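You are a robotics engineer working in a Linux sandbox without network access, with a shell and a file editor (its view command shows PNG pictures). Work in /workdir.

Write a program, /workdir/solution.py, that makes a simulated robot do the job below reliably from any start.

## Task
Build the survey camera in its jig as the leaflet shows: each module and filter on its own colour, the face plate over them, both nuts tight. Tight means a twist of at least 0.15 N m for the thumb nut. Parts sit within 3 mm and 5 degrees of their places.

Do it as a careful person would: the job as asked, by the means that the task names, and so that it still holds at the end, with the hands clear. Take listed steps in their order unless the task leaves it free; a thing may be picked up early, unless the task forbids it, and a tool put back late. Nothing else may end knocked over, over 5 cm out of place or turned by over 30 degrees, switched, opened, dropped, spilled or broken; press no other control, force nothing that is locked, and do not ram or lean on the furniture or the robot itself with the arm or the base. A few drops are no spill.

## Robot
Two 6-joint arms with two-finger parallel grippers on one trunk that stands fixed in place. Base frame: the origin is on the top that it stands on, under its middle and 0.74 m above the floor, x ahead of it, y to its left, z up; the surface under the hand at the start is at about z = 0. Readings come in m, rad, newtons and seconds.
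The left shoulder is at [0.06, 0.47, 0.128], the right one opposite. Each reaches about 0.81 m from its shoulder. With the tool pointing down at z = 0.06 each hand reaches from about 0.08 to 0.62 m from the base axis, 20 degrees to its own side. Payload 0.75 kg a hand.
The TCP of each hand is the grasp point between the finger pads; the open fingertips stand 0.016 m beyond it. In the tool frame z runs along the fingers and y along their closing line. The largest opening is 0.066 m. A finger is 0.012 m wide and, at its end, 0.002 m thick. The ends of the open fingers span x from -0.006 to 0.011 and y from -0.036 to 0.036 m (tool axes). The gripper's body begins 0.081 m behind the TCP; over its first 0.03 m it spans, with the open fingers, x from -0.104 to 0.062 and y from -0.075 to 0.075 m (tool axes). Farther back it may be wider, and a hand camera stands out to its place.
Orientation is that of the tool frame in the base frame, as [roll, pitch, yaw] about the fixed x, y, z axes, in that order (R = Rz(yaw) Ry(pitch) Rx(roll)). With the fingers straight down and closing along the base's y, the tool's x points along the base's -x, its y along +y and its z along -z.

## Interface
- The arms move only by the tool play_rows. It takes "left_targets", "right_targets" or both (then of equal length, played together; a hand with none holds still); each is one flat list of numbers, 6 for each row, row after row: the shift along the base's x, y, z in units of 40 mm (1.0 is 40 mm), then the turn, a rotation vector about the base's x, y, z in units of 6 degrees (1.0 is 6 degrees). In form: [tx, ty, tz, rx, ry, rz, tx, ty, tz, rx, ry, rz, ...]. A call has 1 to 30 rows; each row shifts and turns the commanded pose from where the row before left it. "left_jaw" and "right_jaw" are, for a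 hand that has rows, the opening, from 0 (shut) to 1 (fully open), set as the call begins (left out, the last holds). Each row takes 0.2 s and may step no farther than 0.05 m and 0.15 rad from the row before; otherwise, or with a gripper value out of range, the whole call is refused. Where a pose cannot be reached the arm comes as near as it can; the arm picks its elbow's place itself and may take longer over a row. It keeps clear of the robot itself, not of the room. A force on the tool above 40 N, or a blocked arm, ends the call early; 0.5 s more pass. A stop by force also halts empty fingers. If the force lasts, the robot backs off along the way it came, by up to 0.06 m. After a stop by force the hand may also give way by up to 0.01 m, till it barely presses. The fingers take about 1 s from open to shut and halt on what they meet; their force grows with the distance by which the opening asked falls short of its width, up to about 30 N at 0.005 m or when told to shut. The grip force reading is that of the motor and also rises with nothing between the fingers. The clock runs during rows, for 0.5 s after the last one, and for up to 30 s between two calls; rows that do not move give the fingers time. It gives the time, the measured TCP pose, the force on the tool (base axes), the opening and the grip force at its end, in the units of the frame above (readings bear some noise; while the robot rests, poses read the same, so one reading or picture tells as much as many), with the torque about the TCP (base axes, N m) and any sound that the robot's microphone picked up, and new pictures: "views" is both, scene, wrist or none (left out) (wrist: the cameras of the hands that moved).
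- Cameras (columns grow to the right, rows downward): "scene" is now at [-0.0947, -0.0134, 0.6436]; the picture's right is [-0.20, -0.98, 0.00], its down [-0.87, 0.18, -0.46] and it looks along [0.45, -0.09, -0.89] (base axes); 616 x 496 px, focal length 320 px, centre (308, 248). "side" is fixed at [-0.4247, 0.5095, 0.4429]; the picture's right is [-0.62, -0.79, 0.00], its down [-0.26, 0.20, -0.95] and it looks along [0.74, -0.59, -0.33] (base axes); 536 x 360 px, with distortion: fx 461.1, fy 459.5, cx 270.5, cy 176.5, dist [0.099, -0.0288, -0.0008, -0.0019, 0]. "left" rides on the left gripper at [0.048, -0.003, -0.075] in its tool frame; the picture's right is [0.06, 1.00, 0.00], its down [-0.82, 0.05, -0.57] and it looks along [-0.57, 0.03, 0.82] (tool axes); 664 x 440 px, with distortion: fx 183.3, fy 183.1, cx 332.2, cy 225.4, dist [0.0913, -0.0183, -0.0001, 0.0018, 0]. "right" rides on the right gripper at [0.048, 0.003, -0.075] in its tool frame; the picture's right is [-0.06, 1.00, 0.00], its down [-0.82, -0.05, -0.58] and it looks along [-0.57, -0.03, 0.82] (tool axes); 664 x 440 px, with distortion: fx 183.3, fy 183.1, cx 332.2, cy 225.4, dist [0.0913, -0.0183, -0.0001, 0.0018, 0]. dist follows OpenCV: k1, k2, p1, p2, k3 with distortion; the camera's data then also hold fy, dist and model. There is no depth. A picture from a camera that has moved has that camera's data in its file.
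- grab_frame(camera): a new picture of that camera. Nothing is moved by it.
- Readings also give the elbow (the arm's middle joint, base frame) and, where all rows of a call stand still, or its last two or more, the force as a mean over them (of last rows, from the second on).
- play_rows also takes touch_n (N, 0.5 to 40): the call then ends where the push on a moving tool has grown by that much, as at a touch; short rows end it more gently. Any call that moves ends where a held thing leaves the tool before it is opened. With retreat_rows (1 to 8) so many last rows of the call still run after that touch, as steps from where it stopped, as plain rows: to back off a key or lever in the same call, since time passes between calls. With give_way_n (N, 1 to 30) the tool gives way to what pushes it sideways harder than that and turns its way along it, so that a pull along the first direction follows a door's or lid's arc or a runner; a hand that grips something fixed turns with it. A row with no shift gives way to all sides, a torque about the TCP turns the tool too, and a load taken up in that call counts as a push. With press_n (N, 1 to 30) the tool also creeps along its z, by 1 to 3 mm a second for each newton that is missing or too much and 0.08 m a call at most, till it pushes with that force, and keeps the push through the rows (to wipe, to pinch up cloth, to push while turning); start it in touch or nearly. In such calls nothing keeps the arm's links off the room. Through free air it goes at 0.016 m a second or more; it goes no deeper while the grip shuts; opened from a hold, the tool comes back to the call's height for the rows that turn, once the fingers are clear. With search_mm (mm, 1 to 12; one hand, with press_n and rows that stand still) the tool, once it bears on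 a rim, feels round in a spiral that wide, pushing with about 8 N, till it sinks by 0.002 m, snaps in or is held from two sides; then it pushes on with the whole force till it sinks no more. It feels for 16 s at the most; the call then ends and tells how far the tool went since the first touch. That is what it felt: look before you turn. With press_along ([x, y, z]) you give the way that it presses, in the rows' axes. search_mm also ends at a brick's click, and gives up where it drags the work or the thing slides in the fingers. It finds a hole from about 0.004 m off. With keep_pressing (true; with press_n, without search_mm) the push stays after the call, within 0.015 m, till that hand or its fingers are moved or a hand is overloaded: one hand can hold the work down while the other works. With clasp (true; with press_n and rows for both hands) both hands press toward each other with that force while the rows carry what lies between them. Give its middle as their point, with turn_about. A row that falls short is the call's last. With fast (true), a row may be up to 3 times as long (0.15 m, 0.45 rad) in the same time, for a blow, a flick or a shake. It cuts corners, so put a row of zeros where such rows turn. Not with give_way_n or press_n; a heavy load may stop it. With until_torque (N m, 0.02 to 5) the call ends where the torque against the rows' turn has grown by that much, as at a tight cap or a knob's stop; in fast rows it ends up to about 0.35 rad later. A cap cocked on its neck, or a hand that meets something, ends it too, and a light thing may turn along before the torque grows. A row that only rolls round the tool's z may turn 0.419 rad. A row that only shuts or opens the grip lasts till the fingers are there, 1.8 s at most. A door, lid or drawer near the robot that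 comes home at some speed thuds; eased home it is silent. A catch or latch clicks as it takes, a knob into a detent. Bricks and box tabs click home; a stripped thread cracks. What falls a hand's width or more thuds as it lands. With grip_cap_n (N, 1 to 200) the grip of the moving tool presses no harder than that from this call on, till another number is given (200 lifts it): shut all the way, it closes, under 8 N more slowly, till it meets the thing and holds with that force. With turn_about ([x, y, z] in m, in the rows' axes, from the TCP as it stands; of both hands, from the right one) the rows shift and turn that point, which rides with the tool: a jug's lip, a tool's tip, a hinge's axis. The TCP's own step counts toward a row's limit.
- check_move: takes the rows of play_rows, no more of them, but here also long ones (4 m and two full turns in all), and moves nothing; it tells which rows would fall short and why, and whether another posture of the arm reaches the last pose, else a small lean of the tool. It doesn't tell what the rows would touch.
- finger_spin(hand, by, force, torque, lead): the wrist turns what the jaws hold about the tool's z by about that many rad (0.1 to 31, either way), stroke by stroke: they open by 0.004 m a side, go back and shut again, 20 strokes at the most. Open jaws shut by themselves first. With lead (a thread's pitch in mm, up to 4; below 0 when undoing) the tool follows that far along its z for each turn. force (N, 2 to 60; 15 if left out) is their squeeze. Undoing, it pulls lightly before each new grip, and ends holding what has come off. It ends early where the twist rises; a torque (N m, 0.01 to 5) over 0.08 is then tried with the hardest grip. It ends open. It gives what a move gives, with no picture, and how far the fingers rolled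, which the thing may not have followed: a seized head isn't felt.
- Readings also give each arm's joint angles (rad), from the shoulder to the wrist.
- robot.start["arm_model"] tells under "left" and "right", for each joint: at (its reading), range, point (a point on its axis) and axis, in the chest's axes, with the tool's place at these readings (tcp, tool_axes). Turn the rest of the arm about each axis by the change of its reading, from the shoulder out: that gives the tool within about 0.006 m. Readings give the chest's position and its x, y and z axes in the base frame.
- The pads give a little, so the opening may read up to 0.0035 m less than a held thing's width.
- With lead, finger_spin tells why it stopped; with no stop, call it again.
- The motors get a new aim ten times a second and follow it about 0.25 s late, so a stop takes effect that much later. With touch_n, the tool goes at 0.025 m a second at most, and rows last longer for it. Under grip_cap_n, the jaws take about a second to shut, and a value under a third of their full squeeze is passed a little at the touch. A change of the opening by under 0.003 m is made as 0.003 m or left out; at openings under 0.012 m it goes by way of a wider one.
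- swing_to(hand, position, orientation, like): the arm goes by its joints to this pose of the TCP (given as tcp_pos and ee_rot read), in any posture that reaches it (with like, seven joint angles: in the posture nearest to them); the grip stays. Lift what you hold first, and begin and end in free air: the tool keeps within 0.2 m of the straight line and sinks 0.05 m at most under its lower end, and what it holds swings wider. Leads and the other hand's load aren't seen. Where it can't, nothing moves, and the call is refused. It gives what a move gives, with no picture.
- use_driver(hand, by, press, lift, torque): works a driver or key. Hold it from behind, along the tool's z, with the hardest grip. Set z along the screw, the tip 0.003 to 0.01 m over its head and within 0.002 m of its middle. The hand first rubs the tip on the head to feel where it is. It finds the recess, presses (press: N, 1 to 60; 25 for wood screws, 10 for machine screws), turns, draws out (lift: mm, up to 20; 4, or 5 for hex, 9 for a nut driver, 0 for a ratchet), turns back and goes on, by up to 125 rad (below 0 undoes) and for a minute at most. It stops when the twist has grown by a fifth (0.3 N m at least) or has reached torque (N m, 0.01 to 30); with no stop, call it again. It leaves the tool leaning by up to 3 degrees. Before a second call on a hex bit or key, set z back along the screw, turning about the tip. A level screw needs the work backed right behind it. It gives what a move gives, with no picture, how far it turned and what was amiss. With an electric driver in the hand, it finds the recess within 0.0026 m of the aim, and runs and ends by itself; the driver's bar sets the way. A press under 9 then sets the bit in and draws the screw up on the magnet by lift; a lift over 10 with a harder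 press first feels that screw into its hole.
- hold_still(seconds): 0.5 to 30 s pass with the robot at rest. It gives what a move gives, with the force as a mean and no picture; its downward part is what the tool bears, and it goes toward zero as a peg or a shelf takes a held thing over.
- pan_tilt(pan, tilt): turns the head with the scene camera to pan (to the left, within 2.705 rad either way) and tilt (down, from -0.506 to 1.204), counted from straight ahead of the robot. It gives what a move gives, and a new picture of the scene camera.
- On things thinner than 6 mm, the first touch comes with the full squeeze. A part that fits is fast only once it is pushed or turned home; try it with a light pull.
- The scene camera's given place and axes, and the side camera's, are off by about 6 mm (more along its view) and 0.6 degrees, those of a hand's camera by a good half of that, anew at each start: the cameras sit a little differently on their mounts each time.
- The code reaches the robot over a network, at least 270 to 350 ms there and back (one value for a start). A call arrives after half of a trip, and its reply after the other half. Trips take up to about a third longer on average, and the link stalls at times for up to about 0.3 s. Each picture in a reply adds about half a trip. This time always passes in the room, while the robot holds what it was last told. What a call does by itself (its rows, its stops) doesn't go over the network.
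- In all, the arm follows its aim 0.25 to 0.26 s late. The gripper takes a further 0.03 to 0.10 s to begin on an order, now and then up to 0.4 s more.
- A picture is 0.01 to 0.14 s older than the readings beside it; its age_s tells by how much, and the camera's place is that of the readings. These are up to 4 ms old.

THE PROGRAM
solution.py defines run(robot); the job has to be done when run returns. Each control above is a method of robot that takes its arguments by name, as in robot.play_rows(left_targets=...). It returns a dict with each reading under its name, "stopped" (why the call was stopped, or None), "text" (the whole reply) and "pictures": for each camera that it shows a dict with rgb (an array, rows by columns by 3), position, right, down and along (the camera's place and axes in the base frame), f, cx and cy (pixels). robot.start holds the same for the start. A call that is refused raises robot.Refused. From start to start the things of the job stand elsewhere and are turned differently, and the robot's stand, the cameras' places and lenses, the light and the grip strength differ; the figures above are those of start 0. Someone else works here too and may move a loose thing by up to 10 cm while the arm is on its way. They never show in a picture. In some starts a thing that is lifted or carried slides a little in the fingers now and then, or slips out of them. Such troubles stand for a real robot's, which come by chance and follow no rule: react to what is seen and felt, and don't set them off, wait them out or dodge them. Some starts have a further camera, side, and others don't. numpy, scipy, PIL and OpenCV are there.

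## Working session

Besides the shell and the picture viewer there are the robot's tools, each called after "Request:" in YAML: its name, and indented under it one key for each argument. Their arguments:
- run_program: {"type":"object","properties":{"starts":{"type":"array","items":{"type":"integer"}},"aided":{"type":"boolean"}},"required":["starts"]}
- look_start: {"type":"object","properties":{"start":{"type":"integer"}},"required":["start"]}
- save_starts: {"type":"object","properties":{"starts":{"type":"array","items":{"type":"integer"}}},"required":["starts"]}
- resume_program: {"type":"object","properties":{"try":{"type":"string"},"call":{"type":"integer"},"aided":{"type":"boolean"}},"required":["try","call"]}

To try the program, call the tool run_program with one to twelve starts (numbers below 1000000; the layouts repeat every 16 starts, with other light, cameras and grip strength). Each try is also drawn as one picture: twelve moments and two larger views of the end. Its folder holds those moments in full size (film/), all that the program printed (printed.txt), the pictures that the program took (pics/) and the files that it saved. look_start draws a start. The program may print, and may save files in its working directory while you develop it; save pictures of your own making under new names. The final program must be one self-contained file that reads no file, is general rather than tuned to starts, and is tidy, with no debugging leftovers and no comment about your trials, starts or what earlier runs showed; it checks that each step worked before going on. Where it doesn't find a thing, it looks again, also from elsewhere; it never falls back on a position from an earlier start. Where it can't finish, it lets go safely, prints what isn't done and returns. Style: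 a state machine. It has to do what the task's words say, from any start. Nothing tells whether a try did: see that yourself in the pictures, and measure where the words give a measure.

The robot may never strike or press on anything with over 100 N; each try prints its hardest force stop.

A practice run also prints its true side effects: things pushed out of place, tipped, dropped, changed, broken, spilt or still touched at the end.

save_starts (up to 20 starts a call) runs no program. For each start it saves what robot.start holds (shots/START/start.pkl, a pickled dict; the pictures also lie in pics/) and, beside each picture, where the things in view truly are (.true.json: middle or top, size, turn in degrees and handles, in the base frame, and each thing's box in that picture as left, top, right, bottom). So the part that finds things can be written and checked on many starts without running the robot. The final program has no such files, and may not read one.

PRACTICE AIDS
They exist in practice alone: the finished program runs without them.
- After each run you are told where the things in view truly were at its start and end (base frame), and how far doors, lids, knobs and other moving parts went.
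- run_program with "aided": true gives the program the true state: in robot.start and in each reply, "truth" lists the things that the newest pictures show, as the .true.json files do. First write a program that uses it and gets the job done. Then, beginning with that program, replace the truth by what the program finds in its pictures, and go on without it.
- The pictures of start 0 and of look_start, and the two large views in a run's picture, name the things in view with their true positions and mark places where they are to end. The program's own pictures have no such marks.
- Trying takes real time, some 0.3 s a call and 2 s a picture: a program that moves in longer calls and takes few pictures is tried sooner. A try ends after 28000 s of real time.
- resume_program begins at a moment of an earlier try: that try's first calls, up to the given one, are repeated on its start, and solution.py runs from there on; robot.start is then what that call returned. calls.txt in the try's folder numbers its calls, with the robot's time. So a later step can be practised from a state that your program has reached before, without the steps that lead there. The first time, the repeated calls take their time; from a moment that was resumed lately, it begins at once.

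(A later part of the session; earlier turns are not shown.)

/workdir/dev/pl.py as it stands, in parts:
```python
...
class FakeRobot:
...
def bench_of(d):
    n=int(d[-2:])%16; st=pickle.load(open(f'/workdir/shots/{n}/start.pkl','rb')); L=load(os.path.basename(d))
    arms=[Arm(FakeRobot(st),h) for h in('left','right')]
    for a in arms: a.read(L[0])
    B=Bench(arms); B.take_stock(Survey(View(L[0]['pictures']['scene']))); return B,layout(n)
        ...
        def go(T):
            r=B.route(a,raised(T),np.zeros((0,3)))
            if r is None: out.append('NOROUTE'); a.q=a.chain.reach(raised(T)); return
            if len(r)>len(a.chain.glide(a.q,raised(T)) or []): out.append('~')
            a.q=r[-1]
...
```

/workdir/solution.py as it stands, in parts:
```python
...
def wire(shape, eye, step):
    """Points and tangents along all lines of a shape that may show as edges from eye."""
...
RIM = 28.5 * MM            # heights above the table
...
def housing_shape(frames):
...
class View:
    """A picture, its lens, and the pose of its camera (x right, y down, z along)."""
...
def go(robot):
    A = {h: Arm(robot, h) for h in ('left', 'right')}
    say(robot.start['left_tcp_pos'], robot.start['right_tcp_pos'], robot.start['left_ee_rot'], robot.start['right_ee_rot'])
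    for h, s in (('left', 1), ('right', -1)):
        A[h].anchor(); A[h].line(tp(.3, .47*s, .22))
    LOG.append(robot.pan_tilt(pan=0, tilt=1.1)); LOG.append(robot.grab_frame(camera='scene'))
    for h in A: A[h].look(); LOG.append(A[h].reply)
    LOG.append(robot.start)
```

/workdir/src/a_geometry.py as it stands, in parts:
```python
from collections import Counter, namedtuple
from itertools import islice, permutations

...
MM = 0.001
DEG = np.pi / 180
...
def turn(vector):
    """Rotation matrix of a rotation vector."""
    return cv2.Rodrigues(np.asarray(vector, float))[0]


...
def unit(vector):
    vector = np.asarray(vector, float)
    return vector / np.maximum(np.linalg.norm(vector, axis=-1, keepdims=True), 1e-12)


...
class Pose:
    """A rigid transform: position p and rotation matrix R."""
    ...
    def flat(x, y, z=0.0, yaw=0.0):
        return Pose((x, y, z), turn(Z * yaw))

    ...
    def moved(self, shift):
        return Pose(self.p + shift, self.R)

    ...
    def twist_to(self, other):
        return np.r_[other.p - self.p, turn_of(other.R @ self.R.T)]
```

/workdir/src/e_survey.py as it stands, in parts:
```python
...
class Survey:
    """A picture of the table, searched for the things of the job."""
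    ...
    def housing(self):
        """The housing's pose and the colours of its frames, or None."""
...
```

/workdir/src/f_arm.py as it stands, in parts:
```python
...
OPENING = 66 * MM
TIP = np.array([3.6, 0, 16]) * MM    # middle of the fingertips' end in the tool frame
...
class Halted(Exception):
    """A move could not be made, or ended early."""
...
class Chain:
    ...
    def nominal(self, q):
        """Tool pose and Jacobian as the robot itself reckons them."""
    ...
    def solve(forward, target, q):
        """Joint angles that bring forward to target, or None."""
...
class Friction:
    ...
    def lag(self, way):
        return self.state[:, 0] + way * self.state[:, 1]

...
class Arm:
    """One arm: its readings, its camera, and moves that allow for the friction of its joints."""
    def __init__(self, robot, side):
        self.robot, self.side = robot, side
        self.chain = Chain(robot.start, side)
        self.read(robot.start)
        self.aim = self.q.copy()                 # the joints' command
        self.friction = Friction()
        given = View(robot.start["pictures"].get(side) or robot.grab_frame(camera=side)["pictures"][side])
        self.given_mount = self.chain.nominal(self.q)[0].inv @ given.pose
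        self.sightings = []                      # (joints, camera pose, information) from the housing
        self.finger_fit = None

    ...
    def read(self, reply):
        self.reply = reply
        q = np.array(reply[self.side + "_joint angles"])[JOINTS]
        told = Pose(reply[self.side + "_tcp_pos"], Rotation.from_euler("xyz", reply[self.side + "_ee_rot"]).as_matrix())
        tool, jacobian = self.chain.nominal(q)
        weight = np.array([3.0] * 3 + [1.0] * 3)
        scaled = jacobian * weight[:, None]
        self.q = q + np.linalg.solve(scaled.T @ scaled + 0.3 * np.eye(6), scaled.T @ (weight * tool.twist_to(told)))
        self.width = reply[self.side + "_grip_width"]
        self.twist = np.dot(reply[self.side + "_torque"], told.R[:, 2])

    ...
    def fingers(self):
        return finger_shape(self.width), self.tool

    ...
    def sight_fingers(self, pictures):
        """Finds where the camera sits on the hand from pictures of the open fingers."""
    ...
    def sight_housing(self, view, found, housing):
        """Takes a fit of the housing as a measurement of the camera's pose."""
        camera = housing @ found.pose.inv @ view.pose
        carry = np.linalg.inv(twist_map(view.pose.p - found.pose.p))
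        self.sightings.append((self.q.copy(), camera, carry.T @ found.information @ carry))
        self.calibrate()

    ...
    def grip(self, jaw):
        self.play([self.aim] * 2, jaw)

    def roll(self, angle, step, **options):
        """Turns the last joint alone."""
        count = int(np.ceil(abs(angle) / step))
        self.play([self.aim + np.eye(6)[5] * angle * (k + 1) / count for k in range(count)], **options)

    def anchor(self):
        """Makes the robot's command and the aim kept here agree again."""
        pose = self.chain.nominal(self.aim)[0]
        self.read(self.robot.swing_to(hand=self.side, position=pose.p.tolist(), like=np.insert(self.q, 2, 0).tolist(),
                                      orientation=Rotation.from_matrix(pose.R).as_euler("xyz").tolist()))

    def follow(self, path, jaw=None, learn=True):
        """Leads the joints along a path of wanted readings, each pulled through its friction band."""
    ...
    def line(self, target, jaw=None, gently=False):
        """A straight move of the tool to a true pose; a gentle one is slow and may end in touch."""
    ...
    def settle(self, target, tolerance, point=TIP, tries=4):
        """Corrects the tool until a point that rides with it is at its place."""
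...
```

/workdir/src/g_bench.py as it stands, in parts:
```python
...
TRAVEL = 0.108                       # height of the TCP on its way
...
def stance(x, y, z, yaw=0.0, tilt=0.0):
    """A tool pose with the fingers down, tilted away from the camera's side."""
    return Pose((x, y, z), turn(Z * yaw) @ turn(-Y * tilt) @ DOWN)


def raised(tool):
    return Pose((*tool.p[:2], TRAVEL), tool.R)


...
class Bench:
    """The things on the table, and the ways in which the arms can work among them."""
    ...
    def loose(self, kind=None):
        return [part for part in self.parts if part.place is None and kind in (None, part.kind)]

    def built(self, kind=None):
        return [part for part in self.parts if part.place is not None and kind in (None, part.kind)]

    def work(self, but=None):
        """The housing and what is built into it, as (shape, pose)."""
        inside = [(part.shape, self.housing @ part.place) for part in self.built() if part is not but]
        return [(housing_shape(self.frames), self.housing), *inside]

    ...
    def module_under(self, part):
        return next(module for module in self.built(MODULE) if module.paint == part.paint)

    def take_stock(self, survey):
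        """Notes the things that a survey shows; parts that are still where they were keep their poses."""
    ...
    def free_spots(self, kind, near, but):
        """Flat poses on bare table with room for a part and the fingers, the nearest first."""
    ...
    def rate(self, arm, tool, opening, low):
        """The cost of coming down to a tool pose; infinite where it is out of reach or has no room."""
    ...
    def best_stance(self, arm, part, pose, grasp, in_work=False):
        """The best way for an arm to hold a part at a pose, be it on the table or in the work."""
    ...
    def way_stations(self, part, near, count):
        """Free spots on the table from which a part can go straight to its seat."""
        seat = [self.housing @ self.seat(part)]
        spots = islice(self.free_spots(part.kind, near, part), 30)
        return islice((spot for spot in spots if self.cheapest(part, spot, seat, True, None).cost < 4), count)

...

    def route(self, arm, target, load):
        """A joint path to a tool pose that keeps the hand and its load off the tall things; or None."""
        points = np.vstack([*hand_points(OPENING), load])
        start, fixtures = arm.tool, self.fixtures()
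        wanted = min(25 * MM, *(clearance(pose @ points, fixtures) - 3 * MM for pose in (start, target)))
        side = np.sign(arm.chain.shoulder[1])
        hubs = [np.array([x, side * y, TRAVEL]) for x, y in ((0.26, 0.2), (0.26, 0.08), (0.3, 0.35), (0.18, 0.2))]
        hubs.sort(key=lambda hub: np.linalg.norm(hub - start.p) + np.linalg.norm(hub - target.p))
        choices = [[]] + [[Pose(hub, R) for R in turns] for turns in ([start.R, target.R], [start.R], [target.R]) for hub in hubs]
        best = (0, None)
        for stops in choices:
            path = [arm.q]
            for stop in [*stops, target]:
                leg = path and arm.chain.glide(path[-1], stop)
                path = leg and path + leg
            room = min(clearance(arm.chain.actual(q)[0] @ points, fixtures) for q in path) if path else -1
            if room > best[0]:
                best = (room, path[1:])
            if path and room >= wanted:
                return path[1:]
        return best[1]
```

```bash
cd /workdir && sed -i 's/        self.twist = np.dot(reply\[self.side + "_torque"\], told.R\[:, 2\])/        self.twist = reply[self.side + "_torque"][2]/' src/f_arm.py && cat > src/h_job.py <<'EOF'


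# ----------------------------------------------------------------------------- the job

WOUND = 2.85                         # a stroke of the wrist goes from this roll to its opposite
QUICK_STROKES = 5                    # so many strokes cannot yet bring a nut to its seat
MOST_STROKES = 14
SEATED_TWIST = 0.16                  # readings in N m; they include the friction of the wrist
ENOUGH_TWIST = 0.21
FULL_TWIST = 0.3
MOST_VISITS = 12                     # of one state for one part
GAZES = ((0, 1.1), (0.35, 1.15), (-0.35, 1.15), (0, 0.9))
LOOKOUTS = ((0.26, 0.05), (0.36, 0.25), (0.12, 0.2), (0.36, 0.5))
CLOSE = (5, 4, 3, 2, 1.5, 1.5)       # pixels searched across each edge, round by round


def trusted(found, count=15):
    return found.share > 0.55 and found.count >= count


class Job:
    """The state machine. Each state is a method that does one step, checks it and returns the next state."""

    def __init__(self, robot):
        self.robot = robot
        self.arms = [Arm(robot, side) for side in ("left", "right")]
        self.bench = Bench(self.arms)
        self.arm = self.arms[0]                  # the arm at work; the other one is parked
        self.part = None                         # the part being built in
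        self.held = None                         # its pose in the tool frame while it is held
        self.goal = None                         # its seat in the housing's frame, turned to suit the hand
        self.strokes = 0
        self.visits = Counter()
        self.trouble = ""

    def run(self):
        state = self.begin
        while state:
            self.visits[state] += 1
            if self.visits[state] > (MOST_STROKES if state == self.screw else MOST_VISITS):
                self.trouble = f"'{state.__name__}' was tried too often"
                state = self.give_up
            try:
                state = state()
            except (Halted, self.robot.Refused) as stop:
                self.trouble = str(stop)
                state = self.recover

    # moves

    def rise(self):
        if self.arm.tool.p[2] < TRAVEL - 10 * MM:
            self.arm.line(raised(self.arm.tool))

    def travel(self, target, jaw=None):
        self.rise()
        load = self.held @ wire(self.part.shape, Z, 0.02)[0] if self.held else np.zeros((0, 3))
        path = self.bench.route(self.arm, target, load)
        if path is None:
            raise Halted("no free way for the hand")
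        self.arm.follow(path, jaw)

    def park(self):
        rest = stance(0.3, self.arm.chain.shoulder[1], 0.22)
        if np.linalg.norm(self.arm.tool.p - rest.p) > 0.05:
            self.travel(rest)

    def use(self, arm):
        if arm is not self.arm:
            self.park()
            self.arm = arm

    def over(self, height):
        """The tool pose that holds the part at a height above its seat."""
        return (self.bench.housing @ self.goal).moved(Z * height) @ self.held.inv

    def align(self, height):
        """Brings the held part to a height above its seat by eye; False if the hold is no longer good."""
        for _ in range(3):
            self.arm.line(self.over(height))
            self.arm.settle(self.over(height), 0.6 * MM, self.held.p, tries=2)
            if not self.sight_load():
                return False
            if np.hypot(*self.offset().p[:2]) < 1.1 * MM:
                break
        return True

    # looking

    def offset(self):
        """The held part's pose, counted from its seat."""
        return (self.bench.housing @ self.goal).inv @ self.arm.tool @ self.held

    def sight_work(self, view, hidden):
        """Updates the housing's pose, from its frames or from the face plate that covers them."""
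        bench = self.bench
        plate = next(iter(bench.built(PLATE)), None)
        place = plate.place if plate else Pose()
        shape = plate.shape if plate else bench.work()[0][0]
        others = (bench.work(plate) if plate else bench.work()[1:]) + [self.arm.fingers, *hidden]
        found = fit(view, shape, bench.housing @ place, [2 * MM] * 3 + [0.004, 0.004, 0.015], others,
                    prior=bench.home @ place, reaches=CLOSE)
        if trusted(found, 60):
            bench.housing = found.pose @ place.inv
        return trusted(found, 60)

    def sight_held(self, view):
        """Updates the part's pose in the hand; False if it is gone or about to go."""
        kind, tool = self.part.kind, self.arm.tool
        if self.arm.width < kind.width / 2:
            return False
        others = self.bench.work() + [self.arm.fingers]
        start = slide_search(view, self.part.shape, tool @ self.held, 13 * MM, others, stride=MM, axes=tool.R.T[::2])[0]
        axes = np.kron(np.eye(2), tool.R) * (3 * MM, MM, 3 * MM, 0.02, 0.06, 0.02)
        found = fit(view, self.part.shape, start, axes @ axes.T, others, reaches=CLOSE)
        if not trusted(found):
            return False
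        self.held = tool.inv @ found.pose
        pad, tip = self.held.inv @ np.array([kind.pad, TIP])
        return tip[2] < kind.top - 3 * MM and np.hypot(*pad[:2]) < (3 * MM if kind is NUT else kind.width / 4 + 2 * MM)

    def sight_load(self):
        """Looks at the held part and the work under it."""
        view = self.arm.look()
        good = self.sight_held(view)
        self.sight_work(view, [(self.part.shape, self.arm.tool @ self.held)])
        return good

    def sight_loose(self, view, part, radius):
        """The fit of a part near where it is thought to lie, and how well it shows; or None and 0."""
        yaws = {MODULE: np.arange(-40, 41, 10), PLATE: (-4, 0, 4)}.get(part.kind, (0,)) if radius > 20 * MM else (0,)
        others = [self.arm.fingers, *self.bench.work()]
        start, score = slide_search(view, part.shape, part.pose, radius, others, np.array(yaws) * DEG)
        found = fit(view, part.shape, start, [0.01, 0.01, 0.002, 0.01, 0.01, 0.15], others, reaches=CLOSE)
        if score < 0.45 or not trusted(found):
            return None, 0
        return Pose.flat(*found.pose.p, found.pose.yaw), score * found.share

    def sight_nut(self, view):
        """The nut's pose counted from the tip of its stud, or None if it is not there."""
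        stud = self.bench.housing @ self.goal
        others = self.bench.work() + [self.arm.fingers]
        guess = stud.moved(-Z * min(0.7 * self.strokes, 5) * MM)
        found = fit(view, self.part.shape, guess, [2 * MM] * 3 + [0.01] * 3, others, reaches=CLOSE)
        return stud.inv @ found.pose if trusted(found) else None

    # states: getting ready

    def begin(self):
        """Takes both arms out of the head camera's view."""
        for self.arm in self.arms:
            self.arm.anchor()
            self.arm.line(stance(0.3, self.arm.chain.shoulder[1], 0.22), OPENING)
        return self.survey

    def survey(self):
        """Finds the housing, the leaflet and the parts with the head camera."""
        for pan, tilt in GAZES:
            self.bench.take_stock(Survey(View(self.robot.pan_tilt(pan=pan, tilt=tilt)["pictures"]["scene"])))
            if self.bench.leaflet and all(part.pose for part in self.bench.parts):
                break
        if self.bench.home is None:
            self.trouble = "the housing was not found"
            return self.give_up
        return self.calibrate

    def calibrate(self):
        """Measures the errors of each arm from pictures of the housing and of its own fingers."""
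        bench = self.bench
        shape = bench.work()[0][0]
        for arm in self.arms[::-1]:
            self.use(arm)
            pictures = []
            for tool in bench.vantages(arm):
                self.travel(tool, OPENING)
                view = arm.look()
                pictures.append(view.rgb)
                radius, yaws = (21 * MM, (0,)) if arm.sightings else (48 * MM, (-6, -3, 0, 3, 6))
                start = slide_search(view, shape, bench.home, radius, [arm.fingers], np.array(yaws) * DEG, 3 * MM)[0]
                found = fit(view, shape, start, [0.02] * 3 + [0.1] * 3, [arm.fingers], reaches=(7, *CLOSE))
                if found.share > 0.7 and found.count > 150:
                    arm.sight_housing(view, found, bench.home)
            if len(arm.sightings) < 4 or not arm.sight_fingers(pictures):
                return self.calibrate
            arm.calibrate()
        return self.choose

    # states: fetching a part

    def choose(self):
        """Takes the next part in the leaflet's order: modules, filters, face plate, nuts."""
        self.visits.clear()
        self.bench.shunned = []
        left = self.bench.loose()
        if not left:
            return self.finish
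        kind = left[0].kind
        side = 1 if kind is NUT else -np.sign(self.arm.chain.shoulder[1])
        self.part = min(self.bench.loose(kind), key=lambda part: side * part.pose.p[1] if part.pose else np.inf)
        return self.approach

    def approach(self):
        """Takes a hand over the part and finds it, and its neighbours, in that hand's picture."""
        bench, part = self.bench, self.part
        plan = part.pose and bench.plan(part, self.arm)
        if not plan or not plan.arm:
            return self.search
        self.use(plan.arm)
        self.travel(raised(plan.tool), part.kind.opening)
        view = self.arm.look()
        pose, merit = self.sight_loose(view, part, 36 * MM)
        for other in bench.loose():
            if other is not part and other.pose and other.rough and np.linalg.norm(other.pose.p - part.pose.p) < 0.11:
                other.pose = self.sight_loose(view, other, 24 * MM)[0] or other.pose
        if pose is None:
            bench.shunned.append(plan.tool)
            return self.search
        part.pose, part.rough = pose, False
        return self.grasp

    def search(self):
        """Looks for the part anew: with the head camera, then from the hands."""
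        part, bench = self.part, self.bench
        part.pose = None
        self.park()
        for pan, tilt in GAZES[:3]:
            bench.take_stock(Survey(View(self.robot.pan_tilt(pan=pan, tilt=tilt)["pictures"]["scene"])))
            if part.pose:
                return self.approach
        for arm in self.arms:
            self.use(arm)
            for x, y in LOOKOUTS:
                self.travel(stance(x, y * np.sign(arm.chain.shoulder[1]), 0.17), OPENING)
                bench.take_stock(Survey(arm.look(), [arm.fingers]))
                if part.pose:
                    return self.approach
        self.trouble = f"the {part} was not found"
        return self.give_up

    def grasp(self):
        """Looks at the part from close by, takes it and lifts it."""
        part, kind = self.part, self.part.kind
        plan = self.bench.plan(part, self.arm)
        if not plan.arm:
            self.trouble = f"no hand can get at the {part}"
            return self.give_up
        self.use(plan.arm)
        arm, grasp = self.arm, part.pose.inv @ plan.tool
        self.travel(raised(plan.tool), kind.opening)
        arm.line(plan.tool.moved(Z * 42 * MM))
        pose = self.sight_loose(arm.look(), part, 12 * MM)[0]
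        if pose is None:
            return self.approach
        part.pose = pose
        arm.line((pose @ grasp).moved(Z * 5 * MM))
        arm.line(pose @ grasp)
        arm.settle(pose @ grasp, MM, tries=2)
        arm.grip(0)
        if arm.width < kind.width - 3 * MM:
            arm.grip(kind.opening)
            return self.approach
        self.held = arm.tool.inv @ pose
        self.held.p[1] = 0
        self.rise()
        return self.carry

    def carry(self):
        """Checks the hold and takes the part over its seat."""
        bench, part = self.bench, self.part
        if not self.sight_held(self.arm.look()):
            return self.put_down
        best = bench.best_stance(self.arm, part, bench.housing @ bench.seat(part), self.held.inv, True)
        if best.tool is None or (part.kind is NUT and np.arccos(-self.held.R[2, 2]) > 6 * DEG):
            return self.put_down
        self.goal = bench.housing.inv @ best.tool @ self.held
        self.travel(raised(best.tool))
        return self.start_thread if part.kind is NUT else self.seat

    def put_down(self):
        """Sets the part on bare table, for a new hold or for the other arm."""
        arm, bench, part = self.arm, self.bench, self.part
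        if arm.width < part.kind.width / 2:
            self.held = None
            return self.search
        spots = chain(bench.way_stations(part, arm.tool.p, 1), bench.way_stations(part, bench.housing.p * (0.6, 0, 0), 6),
                      islice(bench.free_spots(part.kind, arm.tool.p, part), 30))
        tool = next((best.tool for best in (bench.best_stance(arm, part, spot, self.held.inv) for spot in spots) if best.tool), None)
        if tool is None:
            raise Halted("no room to put the part down")
        spot = tool @ self.held
        self.travel(raised(tool))
        arm.line(spot.moved(Z * 20 * MM) @ self.held.inv)
        self.sight_held(arm.look())
        arm.line(spot.moved(Z * 6 * MM) @ self.held.inv)
        arm.line(spot.moved(-Z * MM) @ self.held.inv, gently=True)
        arm.grip(part.kind.opening)
        self.held, part.pose = None, spot
        self.rise()
        return self.approach

    # states: building it in

    def seat(self):
        """Lines the part up over its seat, lowers it in and lets go."""
        arm, bench, part, kind = self.arm, self.bench, self.part, self.part.kind
        arm.line(self.over(kind.entry + (27 * MM if kind is FILTER else 12 * MM)))
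        view = arm.look()
        if not self.sight_held(view):
            return self.put_down
        hidden = [(part.shape, arm.tool @ self.held)]
        self.sight_work(view, hidden)
        if kind is FILTER:
            module = bench.module_under(part)
            found = fit(view, module.shape, bench.housing @ module.place, [MM, MM, 0.3 * MM, 0.004, 0.004, 0.03],
                        bench.work(module) + hidden + [arm.fingers])
            if trusted(found):
                module.place.p[:2] = self.goal.p[:2] = (bench.housing.inv @ found.pose.p)[:2]
        if not self.align(kind.entry + 4 * MM):
            return self.put_down
        depth = -2 * MM
        if kind is MODULE:
            depth = max(depth, bench.housing.p[2] + RIM + 2.5 * MM - (self.over(0) @ TIP)[2])
        arm.line(self.over(depth), gently=True)
        self.sight_load()
        if self.offset().p[2] > kind.entry - 3 * MM or self.offset().lean > 12 * DEG:
            return self.seat
        arm.grip(kind.release)
        self.held = None
        self.rise()
        return self.inspect

    def inspect(self):
        """Checks that the part sits at its seat."""
        bench, part = self.bench, self.part
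        view = self.arm.look()
        self.sight_work(view, [(part.shape, bench.housing @ self.goal)])
        seat = bench.housing @ self.goal
        found = fit(view, part.shape, seat, [2 * MM] * 3 + [0.06] * 3, bench.work() + [self.arm.fingers], reaches=CLOSE)
        off = seat.inv @ found.pose
        if not trusted(found) or np.linalg.norm(off.p) > 3 * MM or off.lean > 5 * DEG:
            return self.search
        part.place = self.goal if part.kind is FILTER else self.goal @ Pose.flat(*off.p[:2], 0, off.yaw)
        return self.choose

    def start_thread(self):
        """Sets the nut on the tip of its stud and gives it a first turn."""
        arm = self.arm
        arm.roll(WOUND - arm.aim[5], 0.4)
        self.goal = Pose(self.goal.p, (self.bench.housing.inv @ stance(0, 0, 0, arm.tool.yaw - np.pi) @ self.held).R)
        arm.line(self.over(14 * MM))
        if not self.sight_load():
            return self.put_down
        self.goal = Pose(self.goal.p, (self.bench.housing.inv @ stance(0, 0, 0, arm.tool.yaw - np.pi) @ self.held).R)
        if not self.align(4 * MM):
            return self.put_down
        arm.line(self.over(-3 * MM), gently=True)
        self.sight_load()
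        if np.hypot(*self.offset().p[:2]) < 2.2 * MM:
            arm.roll(-2 * WOUND, 0.3)
            self.sight_load()
            if np.hypot(*self.offset().p[:2]) < 2.2 * MM:
                self.strokes = 1
                return self.screw
            arm.roll(2 * WOUND, 0.3)
        arm.line(self.over(14 * MM))
        return self.start_thread

    def screw(self):
        """Takes a new hold of the nut on its stud and turns it by one stroke of the wrist, or to its seat."""
        arm = self.arm
        arm.grip(NUT.release)
        self.held = None
        arm.roll(WOUND - arm.aim[5], 0.4)
        view = arm.look()
        self.sight_work(view, [(self.part.shape, self.bench.housing @ self.goal)])
        nut = self.sight_nut(view)
        if nut is None:
            self.rise()
            return self.search
        R = stance(0, 0, 0, arm.tool.yaw - np.pi).R
        around = Pose(self.bench.housing @ self.goal.p + Z * (nut.p[2] + 5 * MM + TIP[2]), R)
        arm.settle(around, 1.1 * MM, Z * 4 * MM, tries=3)
        arm.grip(0)
        if arm.width < NUT.width - 3 * MM:
            return self.screw
        self.strokes += 1
        sink = np.linalg.solve(arm.chain.nominal(arm.q)[1], np.r_[-Z * 2.5 * MM, 0, 0, 0])
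        arm.play([arm.aim + sink])
        if self.strokes <= QUICK_STROKES:
            arm.roll(-WOUND - arm.aim[5], 0.4)
        while arm.aim[5] > 0.05 - WOUND:
            try:
                arm.roll(max(-WOUND - arm.aim[5], -1.9), 0.1, until_torque=0.12)
            except Halted:
                return self.tighten
            if arm.twist > SEATED_TWIST:
                return self.tighten
        arm.play([arm.aim - sink])
        return self.screw

    def tighten(self):
        """Turns on in small steps until the twist is well over what is asked, then lets go."""
        arm, twists = self.arm, [0.0]
        while len(twists) < 12 and min(twists[-2:]) < FULL_TWIST and arm.aim[5] > -WOUND - 0.15:
            arm.roll(-0.02, 0.02)
            twists.append(arm.twist)
        tight = min(twists[-2:]) >= FULL_TWIST or np.mean(twists[-4:]) >= ENOUGH_TWIST
        arm.grip(NUT.release)
        arm.aim = arm.q + arm.friction.lag(0)
        arm.anchor()
        if not tight:
            return self.screw
        self.rise()
        view = arm.look()
        self.sight_work(view, [(self.part.shape, self.bench.housing @ self.goal)])
        nut = self.sight_nut(view)
        if nut is None or nut.p[2] > -3 * MM:
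            self.trouble = "a nut is stuck above the face plate"
            return self.give_up
        self.part.place = self.goal.moved(Z * nut.p[2])
        return self.choose

    # states: ending

    def recover(self):
        """Gets clear after a move that ended early."""
        arm = self.arm
        if self.bench.home is None:
            return self.survey
        if self.held and arm.width < self.part.kind.width / 2:
            self.held = None
        if not self.held and arm.width < 25 * MM:
            arm.grip(30 * MM)
        arm.line(Pose((*arm.tool.p[:2], max(TRAVEL, arm.tool.p[2])), arm.tool.R))
        arm.anchor()
        if self.part is None:
            return self.calibrate
        return self.carry if self.held else self.search

    def finish(self):
        self.park()
        print("The survey camera is built and both nuts are tight.")

    def give_up(self):
        """Lets go safely, gets clear and tells what is left."""
        print(f"Stopped: {self.trouble}. Not done:", ", ".join(map(str, self.bench.loose())))
        try:
            if self.held:
                self.put_down()
            self.park()
        except (Halted, self.robot.Refused) as stop:
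            print(f"The {self.arm.side} hand could not get clear: {stop}")


def run(robot):
    Job(robot).run()
EOF
sed -i 's/^from itertools import islice, permutations/from itertools import chain, islice, permutations/' src/a_geometry.py
python - <<'EOF'
p='/workdir/src/g_bench.py'; s=open(p).read()
s=s.replace('''    def route(self, arm, target, load):''','''    def vantages(self, arm):
        """Tool poses from which a hand's camera sees the housing from several sides."""
        away = unit((self.home.p - arm.chain.shoulder) * (1, 1, 0))
        side = np.sign(arm.chain.shoulder[1])
        for swing, tilt in ((-95, 0), (-25, 0), (10, 22), (50, 0), (105, 0)):
            yaw = np.arctan2(away[1], away[0]) + side * swing * DEG
            ahead = turn(Z * yaw) @ X * (0.025 if tilt == 0 else -0.02)
            tools = (stance(*(self.home.p + ahead - away * back)[:2], TRAVEL, yaw, tilt * DEG) for back in np.arange(0, 0.2, 0.02))
            yield from islice((tool for tool in tools if self.rate(arm, tool, OPENING, []) < 1.5), 1)

    def route(self, arm, target, load):''')
open(p,'w').write(s)
EOF
cat > dev/trace.py <<'EOF'


# ---- development tracing (not part of the final program)
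import pickle, inspect as _inspect, time as _time, traceback as _tb
np.set_printoptions(precision=3, suppress=True, linewidth=200)
LOG = []; JOB = [None]; PIC = {}
def say(*a): print(*a, file=open('say.txt', 'a'))
def r1(x, k=1000): return np.round(np.asarray(x)*k, 1)
def _tr(reply, part):
    if not part or not reply.get('truth'): return ''
    name = part.kind.name if part.kind in (PLATE, NUT) else str(part)
    return [(r1(t['centre']).astype(int).tolist(), t.get('yaw'), t.get('tilt')) for t in reply['truth'] if t['name'] == name]
def _pp(p): return None if p is None else (p.p.copy(), p.R.copy())
def _sc(others): return [([tuple(s) for s in sh], _pp(p)) for sh, p in others]
_fit, _slide, _play, _look, _settle = fit, slide_search, Arm.play, Arm.look, Arm.settle
def _name(shape): return 'fingers' if isinstance(shape, Edges) else {4: 'filter', 6: 'module', 9: 'plate', 3: 'nut', 13: 'housing'}[len(shape)]+':'+shape[0].paint[:3]
def fit(view, shape, pose, spread, others=(), prior=None, **k):
    f = _fit(view, shape, pose, spread, others, prior, **k); who = _inspect.stack()[1].function
    say(f'     fit {who} {_name(shape)} {f.share:.2f} {f.count} d', r1(pose.twist_to(f.pose)), 'at', r1(f.pose.p), 'lean', round(f.pose.lean/DEG, 1))
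    if not isinstance(shape, Edges): LOG.append(dict(tag='fit', who=who, pic=PIC.get('n'), shape=[tuple(s) for s in shape], pose=_pp(pose), spread=spread, others=_sc(others), prior=_pp(prior), k=k, found=_pp(f.pose), share=f.share, count=f.count))
    return f
def slide_search(view, shape, pose, radius, *a, **k):
    p, s = _slide(view, shape, pose, radius, *a, **k); say(f'     slide {_name(shape)} {s:.2f}', r1(pose.twist_to(p))[[0, 1, 2, 5]]); return p, s
def play(self, aims, jaw=None, **o):
    try: _play(self, aims, jaw, **o)
    finally:
        r = self.reply; h = self.side; who = [f.function for f in _inspect.stack()[1:4]]
        if r['stopped'] or 'grip' in who or 'roll' in who or 'sound' in r['text'] or 'heard' in r['text']:
            say(f"   {who[0]} t={r['time']} w={r[h+'_grip_width']*1000:.1f} g={r[h+'_grip_force']} tz={r[h+'_torque'][2]} q5={self.q[5]:.3f} lag5={(self.aim-self.q)[5]*1000:.0f}", r['stopped'] or '',
                [x for x in r['text'].split('\n') if not x.startswith(('left', 'right', 'chest', 'head', 'time', 'stopped')) and x] or '')
def look(self):
    v = _look(self); r = self.reply; j = JOB[0]; PIC['n'] = PIC.get('n', -1)+1
    LOG.append(dict(tag='look', n=PIC['n'], call=CALLS[0], side=self.side, tool=_pp(self.tool), cam=_pp(v.pose), q=self.q.copy(), aim=self.aim.copy(), width=self.width, time=r['time'], truth=r.get('truth'), state=PIC.get('state'), part=str(j.part), held=_pp(j.held),
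                    picture={k: x for k, x in r['pictures'][self.side].items() if k != 'rgb'}))
    say(f"   look#{PIC['n']} c{CALLS[0]} t={r['time']} w={self.width*1000:.1f} tool", r1(self.tool.p), 'truth', _tr(r, j.part)); return v
Arm.play, Arm.look = play, look
_offset = Job.offset
def offset(self):
    o = _offset(self)
    if PIC.get('said') != PIC['n']: say('     offset', r1(o.p), 'lean', round(o.lean/DEG, 1), 'held', r1(self.held.p))
    PIC['said'] = PIC['n']; return o
Job.offset = offset
def _wrap(name):
    f = getattr(Job, name)
    def g(self):
        PIC['state'] = name
        say(f'{name.upper()} {self.part} {self.arm.side} c{CALLS[0]} t={self.arm.reply["time"]} cpu={_time.process_time():.0f}', self.trouble); self.trouble = self.trouble if name == 'give_up' else ''
        LOG.append(dict(tag='state', name=name, call=CALLS[0], snap=_snap(self)))
        if name == 'choose': pickle.dump(LOG, open('log.pkl', 'wb'))
        return f(self)
    g.__name__ = name; setattr(Job, name, g)
def _snap(j):
    b = j.bench
    return dict(arms=[dict(aim=a.aim.copy(), q=a.q.copy(), errors=a.chain.errors.copy(), fs=a.friction.state.copy(), fp=a.friction.spread.copy(), mount=_pp(a.given_mount)) for a in j.arms], arm=j.arms.index(j.arm), part=j.part and b.parts.index(j.part), held=_pp(j.held), goal=_pp(j.goal), strokes=j.strokes,
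                home=_pp(b.home), housing=_pp(b.housing), frames=b.frames, leaflet=_pp(b.leaflet), parts=[(_pp(p.pose), p.rough, _pp(p.place)) for p in b.parts])
for _n, _f in list(vars(Job).items()):
    if _n in 'begin survey calibrate choose approach search grasp carry put_down seat inspect start_thread screw tighten recover finish give_up stand_up'.split(): _wrap(_n)
CALLS = [0]
class _Robot:
    def __init__(self, r): self.r = r; self.start = r.start; self.Refused = r.Refused
    def __getattr__(self, n):
        def call(**k):
            out = getattr(self.r, n)(**k); CALLS[0] += 1
            if n == 'pan_tilt': LOG.append(dict(tag='scene', call=CALLS[0], truth=out.get('truth'), picture={k: x for k, x in out['pictures']['scene'].items() if k != 'rgb'}))
            return out
        return call
def run(robot):
    try:
        JOB[0] = Job(_Robot(robot)); LOG.append(dict(tag='start', start={k: v for k, v in robot.start.items() if k != 'pictures'})); JOB[0].run()
    except Exception: say(_tb.format_exc()); raise
    finally:
        if JOB[0]: print('visits to trouble states:', dict(Counter(e['name'] for e in LOG if e['tag'] == 'state' and e['name'] in ('search', 'put_down', 'recover', 'stand_up'))))
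        pickle.dump(LOG, open('log.pkl', 'wb'))
EOF
cat > build.sh <<'EOF'
#!/bin/bash
cd /workdir
if [ "$1" = final ]; then cat src/[a-z]_*.py > solution.py; else cat src/[a-z]_*.py dev/trace.py $1 > solution.py; fi
python -m pyflakes solution.py 2>/dev/null; python -c "import ast;ast.parse(open('solution.py').read())"; wc -l solution.py
EOF
chmod +x build.sh; ./build.sh; python -c "
import sys; sys.path.insert(0,'/workdir'); import solution as s
print([len(k.shape('red')) for k in (s.MODULE,s.FILTER,s.PLATE,s.NUT)], len(s.housing_shape(s.COLOURS)))"
cd dev && cat > t.py <<'EOF'
from pl import *
for d in sorted(glob.glob('/workdir/runs/019*'))[:8]:
    B,T=bench_of(d)
    for a in B.arms:
        o=[]
        for t in B.vantages(a):
            r=B.route(a,t,np.zeros((0,3))); o.append((round(np.linalg.norm((t.p-B.home.p)[:2])*1000),r and len(r))); a.q=r[-1]
        print(d[-2:],a.side,o,len(B.route(a,stance(.3,a.chain.shoulder[1],.22),np.zeros((0,3)))))
EOF
python t.py
```

```text
1658 solution.py
[6, 4, 9, 3] 13
32 left [(49, 25), (39, 11), (20, 9), (48, 10), (52, 9)] 17
32 right [(25, 24), (25, 11), (20, 9), (25, 10), (25, 9)] 14
33 left [(25, 23), (25, 11), (20, 9), (25, 10), (25, 9)] 12
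33 right [(86, 25), (98, 11), (20, 9), (86, 10), (90, 9)] 18
34 left [(49, 25), (39, 11), (20, 9), (48, 10), (52, 9)] 18
34 right [(25, 24), (25, 11), (20, 9), (25, 10), (25, 9)] 13
35 left [(49, 25), (39, 11), (20, 9), (48, 10), (52, 9)] 17
35 right [(25, 24), (25, 11), (20, 9), (25, 10), (25, 9)] 14
36 left [(25, 25), (25, 11), (20, 9), (25, 10), (25, 9)] 15
36 right [(25, 25), (25, 11), (20, 9), (25, 10), (25, 9)] 17
37 left [(25, 25), (25, 11), (20, 9), (25, 10), (25, 9)] 16
37 right [(25, 25), (25, 11), (20, 9), (25, 10), (25, 9)] 17
38 left [(25, 24), (25, 11), (20, 9), (25, 10), (25, 9)] 15
38 right [(25, 25), (11, 11), (20, 9), (25, 10), (25, 9)] 17
39 left [(25, 25), (25, 11), (20, 9), (25, 10), (25, 9)] 15
39 right [(25, 26), (25, 11), (20, 9), (25, 10), (25, 9)] 17
```

Request:
run_program:
  starts: [48,49,50,52]
  aided: true

```text
start 48: the program ran to its end; ended at 533 s after 250 calls; force stops 0; side effects: none; picture: runs/021_start48/film.png
truly, at the start (base frame, m): blue camera module middle [0.323, 0.182, 0.02], turned -180.0 degrees; blue lens filter middle [0.164, -0.367, 0.009], turned 87.0 degrees; green camera module middle [0.38, 0.078, 0.02], turned 115.0 degrees; green lens filter middle [0.39, -0.016, 0.009], turned 14.0 degrees; red camera module middle [0.4, 0.196, 0.02], turned -83.0 degrees; red lens filter middle [0.222, -0.235, 0.009], turned -7.0 degrees; purple camera module middle [0.301, 0.337, 0.02], turned 11.0 degrees; purple lens filter middle [0.394, -0.323, 0.009], turned 44.0 degrees; face plate middle [0.329, -0.47, 0.013], turned 75.0 degrees; thumb nut middle [0.134, 0.025, 0.011], turned -76.0 degrees; thumb nut middle [0.236, 0.261, 0.011], turned -54.0 degrees; camera housing middle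 [0.288, -0.08, 0.032], turned -90.0 degrees; leaflet middle [0.567, -0.019, 0.133], turned -88.0 degrees; torch middle [0.663, 0.44, 0.022], turned -94.0 degrees
truly, at the end (base frame, m): blue camera module middle [0.313, -0.054, 0.036], turned 90.0 degrees; blue lens filter middle [0.164, -0.367, 0.009], turned 87.0 degrees; green camera module middle [0.313, -0.104, 0.036], turned 0.0 degrees; green lens filter middle [0.313, -0.104, 0.052], turned 163.0 degrees; red camera module middle [0.263, -0.054, 0.036], turned -180.0 degrees; red lens filter middle [0.222, -0.235, 0.009], turned -7.0 degrees; purple camera module middle [0.262, -0.104, 0.036], turned 180.0 degrees; purple lens filter middle [0.394, -0.323, 0.009], turned 44.0 degrees; face plate middle [0.329, -0.47, 0.013], turned 75.0 degrees; thumb nut middle [0.134, 0.025, 0.011], turned -76.0 degrees; thumb nut middle [0.236, 0.261, 0.011], turned -54.0 degrees; camera housing middle [0.287, -0.08, 0.032], turned -90.0 degrees; torch middle [0.663, 0.44, 0.022], turned -94.0 degrees
solution.py:305: RuntimeWarning: overflow encountered in multiply
  r2 = np.minimum(x * x + y * y, 4.5)
solution.py:307: RuntimeWarning: overflow encountered in multiply
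  bent = (x * gain + 2 * p1 * x * y + p2 * (r2 + 2 * x * x), y * gain + p1 * (r2 + 2 * y * y) + 2 * p2 * x * y)
solution.py:307: RuntimeWarning: invalid value encountered in add
  bent = (x * gain + 2 * p1 * x * y + p2 * (r2 + 2 * x * x), y * gain + p1 * (r2 + 2 * y * y) + 2 * p2 * x * y)
solution.py:28: RuntimeWarning: invalid value encountered in divide
  return vector / np.maximum(np.linalg.norm(vector, axis=-1, keepdims=True), 1e-12)
Stopped: 'recover' was tried too often. Not done: red lens filter, blue lens filter, purple lens filter, black face plate, gold thumb nut, gold thumb nut
The right hand could not get clear: no free way for the hand
visits to trouble states: {'search': 6, 'recover': 12}

start 49: the program ran to its end; ended at 413 s after 173 calls; force stops 0; side effects: none; picture: runs/021_start49/film.png
truly, at the start (base frame, m): blue camera module middle [0.282, 0.289, 0.02], turned -112.0 degrees; blue lens filter middle [0.182, -0.06, 0.009], turned -144.0 degrees; green camera module middle [0.436, 0.458, 0.02], turned 170.0 degrees; green lens filter middle [0.342, -0.006, 0.009], turned 97.0 degrees; red camera module middle [0.286, 0.539, 0.02], turned 32.0 degrees; red lens filter middle [0.387, 0.077, 0.009], turned 31.0 degrees; purple camera module middle [0.443, 0.302, 0.02], turned -71.0 degrees; purple lens filter middle [0.28, -0.009, 0.009], turned -164.0 degrees; face plate middle [0.186, -0.289, 0.013], turned -124.0 degrees; thumb nut middle [0.33, 0.357, 0.011], turned -5.0 degrees; thumb nut middle [0.075, 0.11, 0.011], turned 58.0 degrees; tablet computer middle [0.663, -0.4, 0.004], turned -86.0 degrees; camera housing middle [0.288, 0.12, 0.032], turned -90.0 degrees; power bank middle [0.663, -0.72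, 0.008], turned -94.0 degrees
truly, at the end (base frame, m): blue camera module middle [0.314, 0.145, 0.036], turned 0.0 degrees; blue lens filter middle [0.182, -0.06, 0.009], turned -144.0 degrees; green camera module middle [0.313, 0.094, 0.036], turned 90.0 degrees; green lens filter middle [0.342, -0.006, 0.009], turned 97.0 degrees; red camera module middle [0.264, 0.144, 0.036], turned 0.0 degrees; red lens filter middle [0.264, 0.144, 0.052], turned 30.0 degrees; purple camera module middle [0.263, 0.094, 0.036], turned 90.0 degrees; purple lens filter middle [0.28, -0.009, 0.009], turned -164.0 degrees; face plate middle [0.186, -0.289, 0.013], turned -124.0 degrees; thumb nut middle [0.33, 0.357, 0.011], turned -5.0 degrees; thumb nut middle [0.075, 0.11, 0.011], turned 58.0 degrees; camera housing middle [0.288, 0.119, 0.032], turned -90.0 degrees; tablet computer middle [0.663, -0.4, 0.004], turned -86.0 degrees; torch middle [0.663, 0.64, 0.022], turned -94.0 degrees
Stopped: the red lens filter was not found. Not done: red lens filter, green lens filter, blue lens filter, purple lens filter, black face plate, gold thumb nut, gold thumb nut
visits to trouble states: {'search': 1}

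start 50: the program ran to its end; ended at 822 s after 343 calls; force stops 0; side effects: none; picture: runs/021_start50/film.png
truly, at the start (base frame, m): blue camera module middle [0.389, -0.177, 0.02], turned -180.0 degrees; blue lens filter middle [0.087, -0.054, 0.009], turned -117.0 degrees; green camera module middle [0.443, -0.027, 0.02], turned 53.0 degrees; green lens filter middle [0.375, -0.082, 0.009], turned 19.0 degrees; red camera module middle [0.146, 0.199, 0.02], turned 179.0 degrees; red lens filter middle [0.296, 0.109, 0.009], turned 138.0 degrees; purple camera module middle [0.102, 0.296, 0.02], turned 86.0 degrees; purple lens filter middle [0.286, -0.323, 0.009], turned -177.0 degrees; face plate middle [0.36, -0.431, 0.013], turned 175.0 degrees; thumb nut middle [0.454, 0.182, 0.011], turned 117.0 degrees; thumb nut middle [0.391, 0.194, 0.011], turned 36.0 degrees; camera housing middle [0.288, -0.08, 0.032], turned -90.0 degrees; leaflet middle [0.653, -0.136, 0.133], turned -90.0 degrees
truly, at the end (base frame, m): blue camera module middle [0.314, -0.055, 0.036], turned -180.0 degrees; blue lens filter middle [0.314, -0.055, 0.052], turned 135.0 degrees; green camera module middle [0.314, -0.105, 0.036], turned 0.0 degrees; green lens filter middle [0.314, -0.105, 0.052], turned -12.0 degrees; red camera module middle [0.264, -0.056, 0.036], turned 90.0 degrees; red lens filter middle [0.264, -0.056, 0.052], turned -17.0 degrees; purple camera module middle [0.263, -0.105, 0.036], turned 0.0 degrees; purple lens filter middle [0.264, -0.105, 0.052], turned 153.0 degrees; face plate middle [0.289, -0.08, 0.059], turned -90.0 degrees; thumb nut middle [0.168, 0.033, 0.012], turned 38.0 degrees; thumb nut middle [0.391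, 0.194, 0.011], turned 36.0 degrees; torch middle [0.663, 0.44, 0.022], turned -94.0 degrees; camera housing middle [0.289, -0.08, 0.032], turned -90.0 degrees; tablet computer middle [0.663, -0.6, 0.004], turned -86.0 degrees
Stopped: 'approach' was tried too often. Not done: gold thumb nut, gold thumb nut
visits to trouble states: {'put_down': 3, 'search': 9}

start 52: the program ran to its end; ended at 514 s after 216 calls; force stops 0; side effects: none; picture: runs/021_start52/film.png
truly, at the start (base frame, m): blue camera module middle [0.136, 0.086, 0.02], turned -6.0 degrees; blue lens filter middle [0.402, -0.002, 0.009], turned 34.0 degrees; green camera module middle [0.237, 0.265, 0.02], turned -104.0 degrees; green lens filter middle [0.458, -0.156, 0.009], turned 167.0 degrees; red camera module middle [0.321, 0.255, 0.02], turned 106.0 degrees; red lens filter middle [0.441, 0.071, 0.009], turned -166.0 degrees; purple camera module middle [0.233, 0.421, 0.02], turned -101.0 degrees; purple lens filter middle [0.311, -0.143, 0.009], turned 89.0 degrees; face plate middle [0.253, -0.362, 0.013], turned 11.0 degrees; thumb nut middle [0.285, 0.202, 0.011], turned 61.0 degrees; thumb nut middle [0.158, 0.188, 0.011], turned 167.0 degrees; tablet computer middle [0.663, -0.5, 0.004], turned -86.0 degrees; camera housing middle [0.288, 0.02, 0.032], turned -90.0 degrees
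truly, at the end (base frame, m): blue camera module middle [0.312, 0.045, 0.036], turned 0.0 degrees; blue lens filter middle [0.313, 0.044, 0.052], turned 124.0 degrees; green camera module middle [0.313, -0.005, 0.036], turned -90.0 degrees; green lens filter middle [0.458, -0.156, 0.009], turned 167.0 degrees; red camera module middle [0.262, 0.045, 0.036], turned 0.0 degrees; red lens filter middle [0.262, 0.045, 0.052], turned 165.0 degrees; purple camera module middle [0.262, -0.005, 0.036], turned 90.0 degrees; purple lens filter middle [0.262, -0.005, 0.052], turned -167.0 degrees; face plate middle [0.253, -0.362, 0.013], turned 11.0 degrees; thumb nut middle [0.285, 0.202, 0.011], turned 61.0 degrees; thumb nut middle [0.158, 0.188, 0.011], turned 167.0 degrees; torch middle [0.663, 0.54, 0.022], turned -94.0 degrees; tablet computer middle [0.663, -0.5, 0.004], turned -86.0 degrees
Stopped: the purple lens filter was not found. Not done: green lens filter, purple lens filter, black face plate, gold thumb nut, gold thumb nut
visits to trouble states: {'search': 1}
```

```bash
cd /workdir && grep -n -A32 "^APPROACH green lens" runs/021_start48/say.txt | head -75 | cut -c1-170
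```

```text
196:APPROACH green lens filter left c129 t=302.6 cpu=20 
197-   look#41 c133 t=318.4 w=41.8 tool [393.5 -29.2 105.6] truth [([390, -16, 9], 14.0, 0)]
198-     slide filter:gre 0.47 [0. 0. 0. 0.]
199-     fit sight_loose filter:gre 0.82 75 d [ 0.  -0.7  0.9 -2.2 -6.5  2.3] at [394.8 -27.9   0.6] lean 0.4
200-GRASP green lens filter right c133 t=318.4 cpu=20 
201-   look#42 c136 t=324.1 w=41.8 tool [388.6 -28.   59.6] truth [([390, -16, 9], 14.0, 0)]
202-     slide filter:gre 0.58 [0. 0. 0. 0.]
203-     fit sight_loose filter:gre 0.77 71 d [-1.  -0.1 -2.8 -0.1 18.2  1.8] at [393.8 -28.   -2.2] lean 1.0
204-   grip t=330.0 w=20.5 g=33.3 tz=0.0 q5=-2.204 lag5=-1  
205-CARRY green lens filter right c140 t=332.7 cpu=21 
206-   look#43 c141 t=333.7 w=20.5 tool [388.8 -28.8  94.8] truth [([389, -17, 85], 14.0, 1)]
207-     slide filter:gre 0.61 [1. 0. 1. 0.]
208-     fit sight_held filter:gre 0.91 62 d [-0.2  0.3  0.6 12.1 26.9 -0.9] at [393.3 -28.8  75.1] lean 2.4
209-SEAT green lens filter right c144 t=345.2 cpu=21 
210-   look#44 c146 t=348.1 w=20.5 tool [ 319.4 -117.1  102.6] truth [([311, -104, 93], 163.0, 2)]
211-     slide filter:gre 0.83 [ 0.8 -0.5 -2.   0. ]
212-     fit sight_held filter:gre 0.98 55 d [-1.   0.8  2.  17.7 11.4  0.1] at [ 314.7 -114.    83.1] lean 1.4
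213-     fit sight_work housing:whi 0.92 358 d [ 0.3 -0.2  0.6 -2.1  0.5 -0.6] at [291.6 -89.6   0. ] lean 0.0
214-     fit seat module:gre 0.97 29 d [-0.5 -0.2  0.1 -0.1 -0.5 -6. ] at [ 315.6 -114.8   16.7] lean 0.1
215-   look#45 c150 t=355.8 w=20.5 tool [ 320.1 -116.3   76.6] truth [([312, -103, 67], 163.0, 1)]
216-     slide filter:gre 0.84 [ 0.8 -0.5 -2.   0. ]
217-     fit sight_held filter:gre 1.00 46 d [-0.9  0.7  2.   6.7  1.2 -0. ] at [ 315.6 -113.5   57. ] lean 0.4
218-     fit sight_work housing:whi 0.93 291 d [-0.  -0.1 -0.2 -1.5  1.3  0.7] at [291.5 -89.6  -0.2] lean 0.1
219-     offset [ 0.7 -1.1 14.6] lean 0.5 held [ 5.2  0.  19.6]
220-   look#46 c153 t=361.3 w=20.5 tool [ 320.3 -117.6   75.9] truth [([312, -105, 66], 163.0, 0)]
221-     slide filter:gre 0.81 [ 0.9 -0.5 -2.   0. ]
222-     fit sight_held filter:gre 1.00 46 d [-1.   0.6  2.2 -0.9  4.5 -0. ] at [ 315.7 -115.    56.5] lean 0.4
223-     fit sight_work housing:whi 0.92 288 d [ 0.3  0.2  0.2  1.2 -0.5 -0.2] at [291.8 -89.4  -0. ] lean 0.1
224-     offset [ 0.   0.5 14. ] lean 0.3 held [ 5.4 -0.  19.4]
225-   look#47 c155 t=366.0 w=20.5 tool [ 320.9 -116.6   62. ] truth [([313, -104, 52], 163.0, 0)]
226-     slide filter:gre 0.82 [ 0.9 -0.5 -2.   0. ]
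227-     fit sight_held filter:gre 1.00 45 d [-0.8  0.3  1.9 -7.8 -0.9 -0. ] at [ 316.5 -114.    42.5] lean 0.3
228-     fit sight_work housing:whi 0.94 275 d [-0.3  0.   0.   0.5  1.5 -0.1] at [291.5 -89.4   0. ] lean 0.1
```

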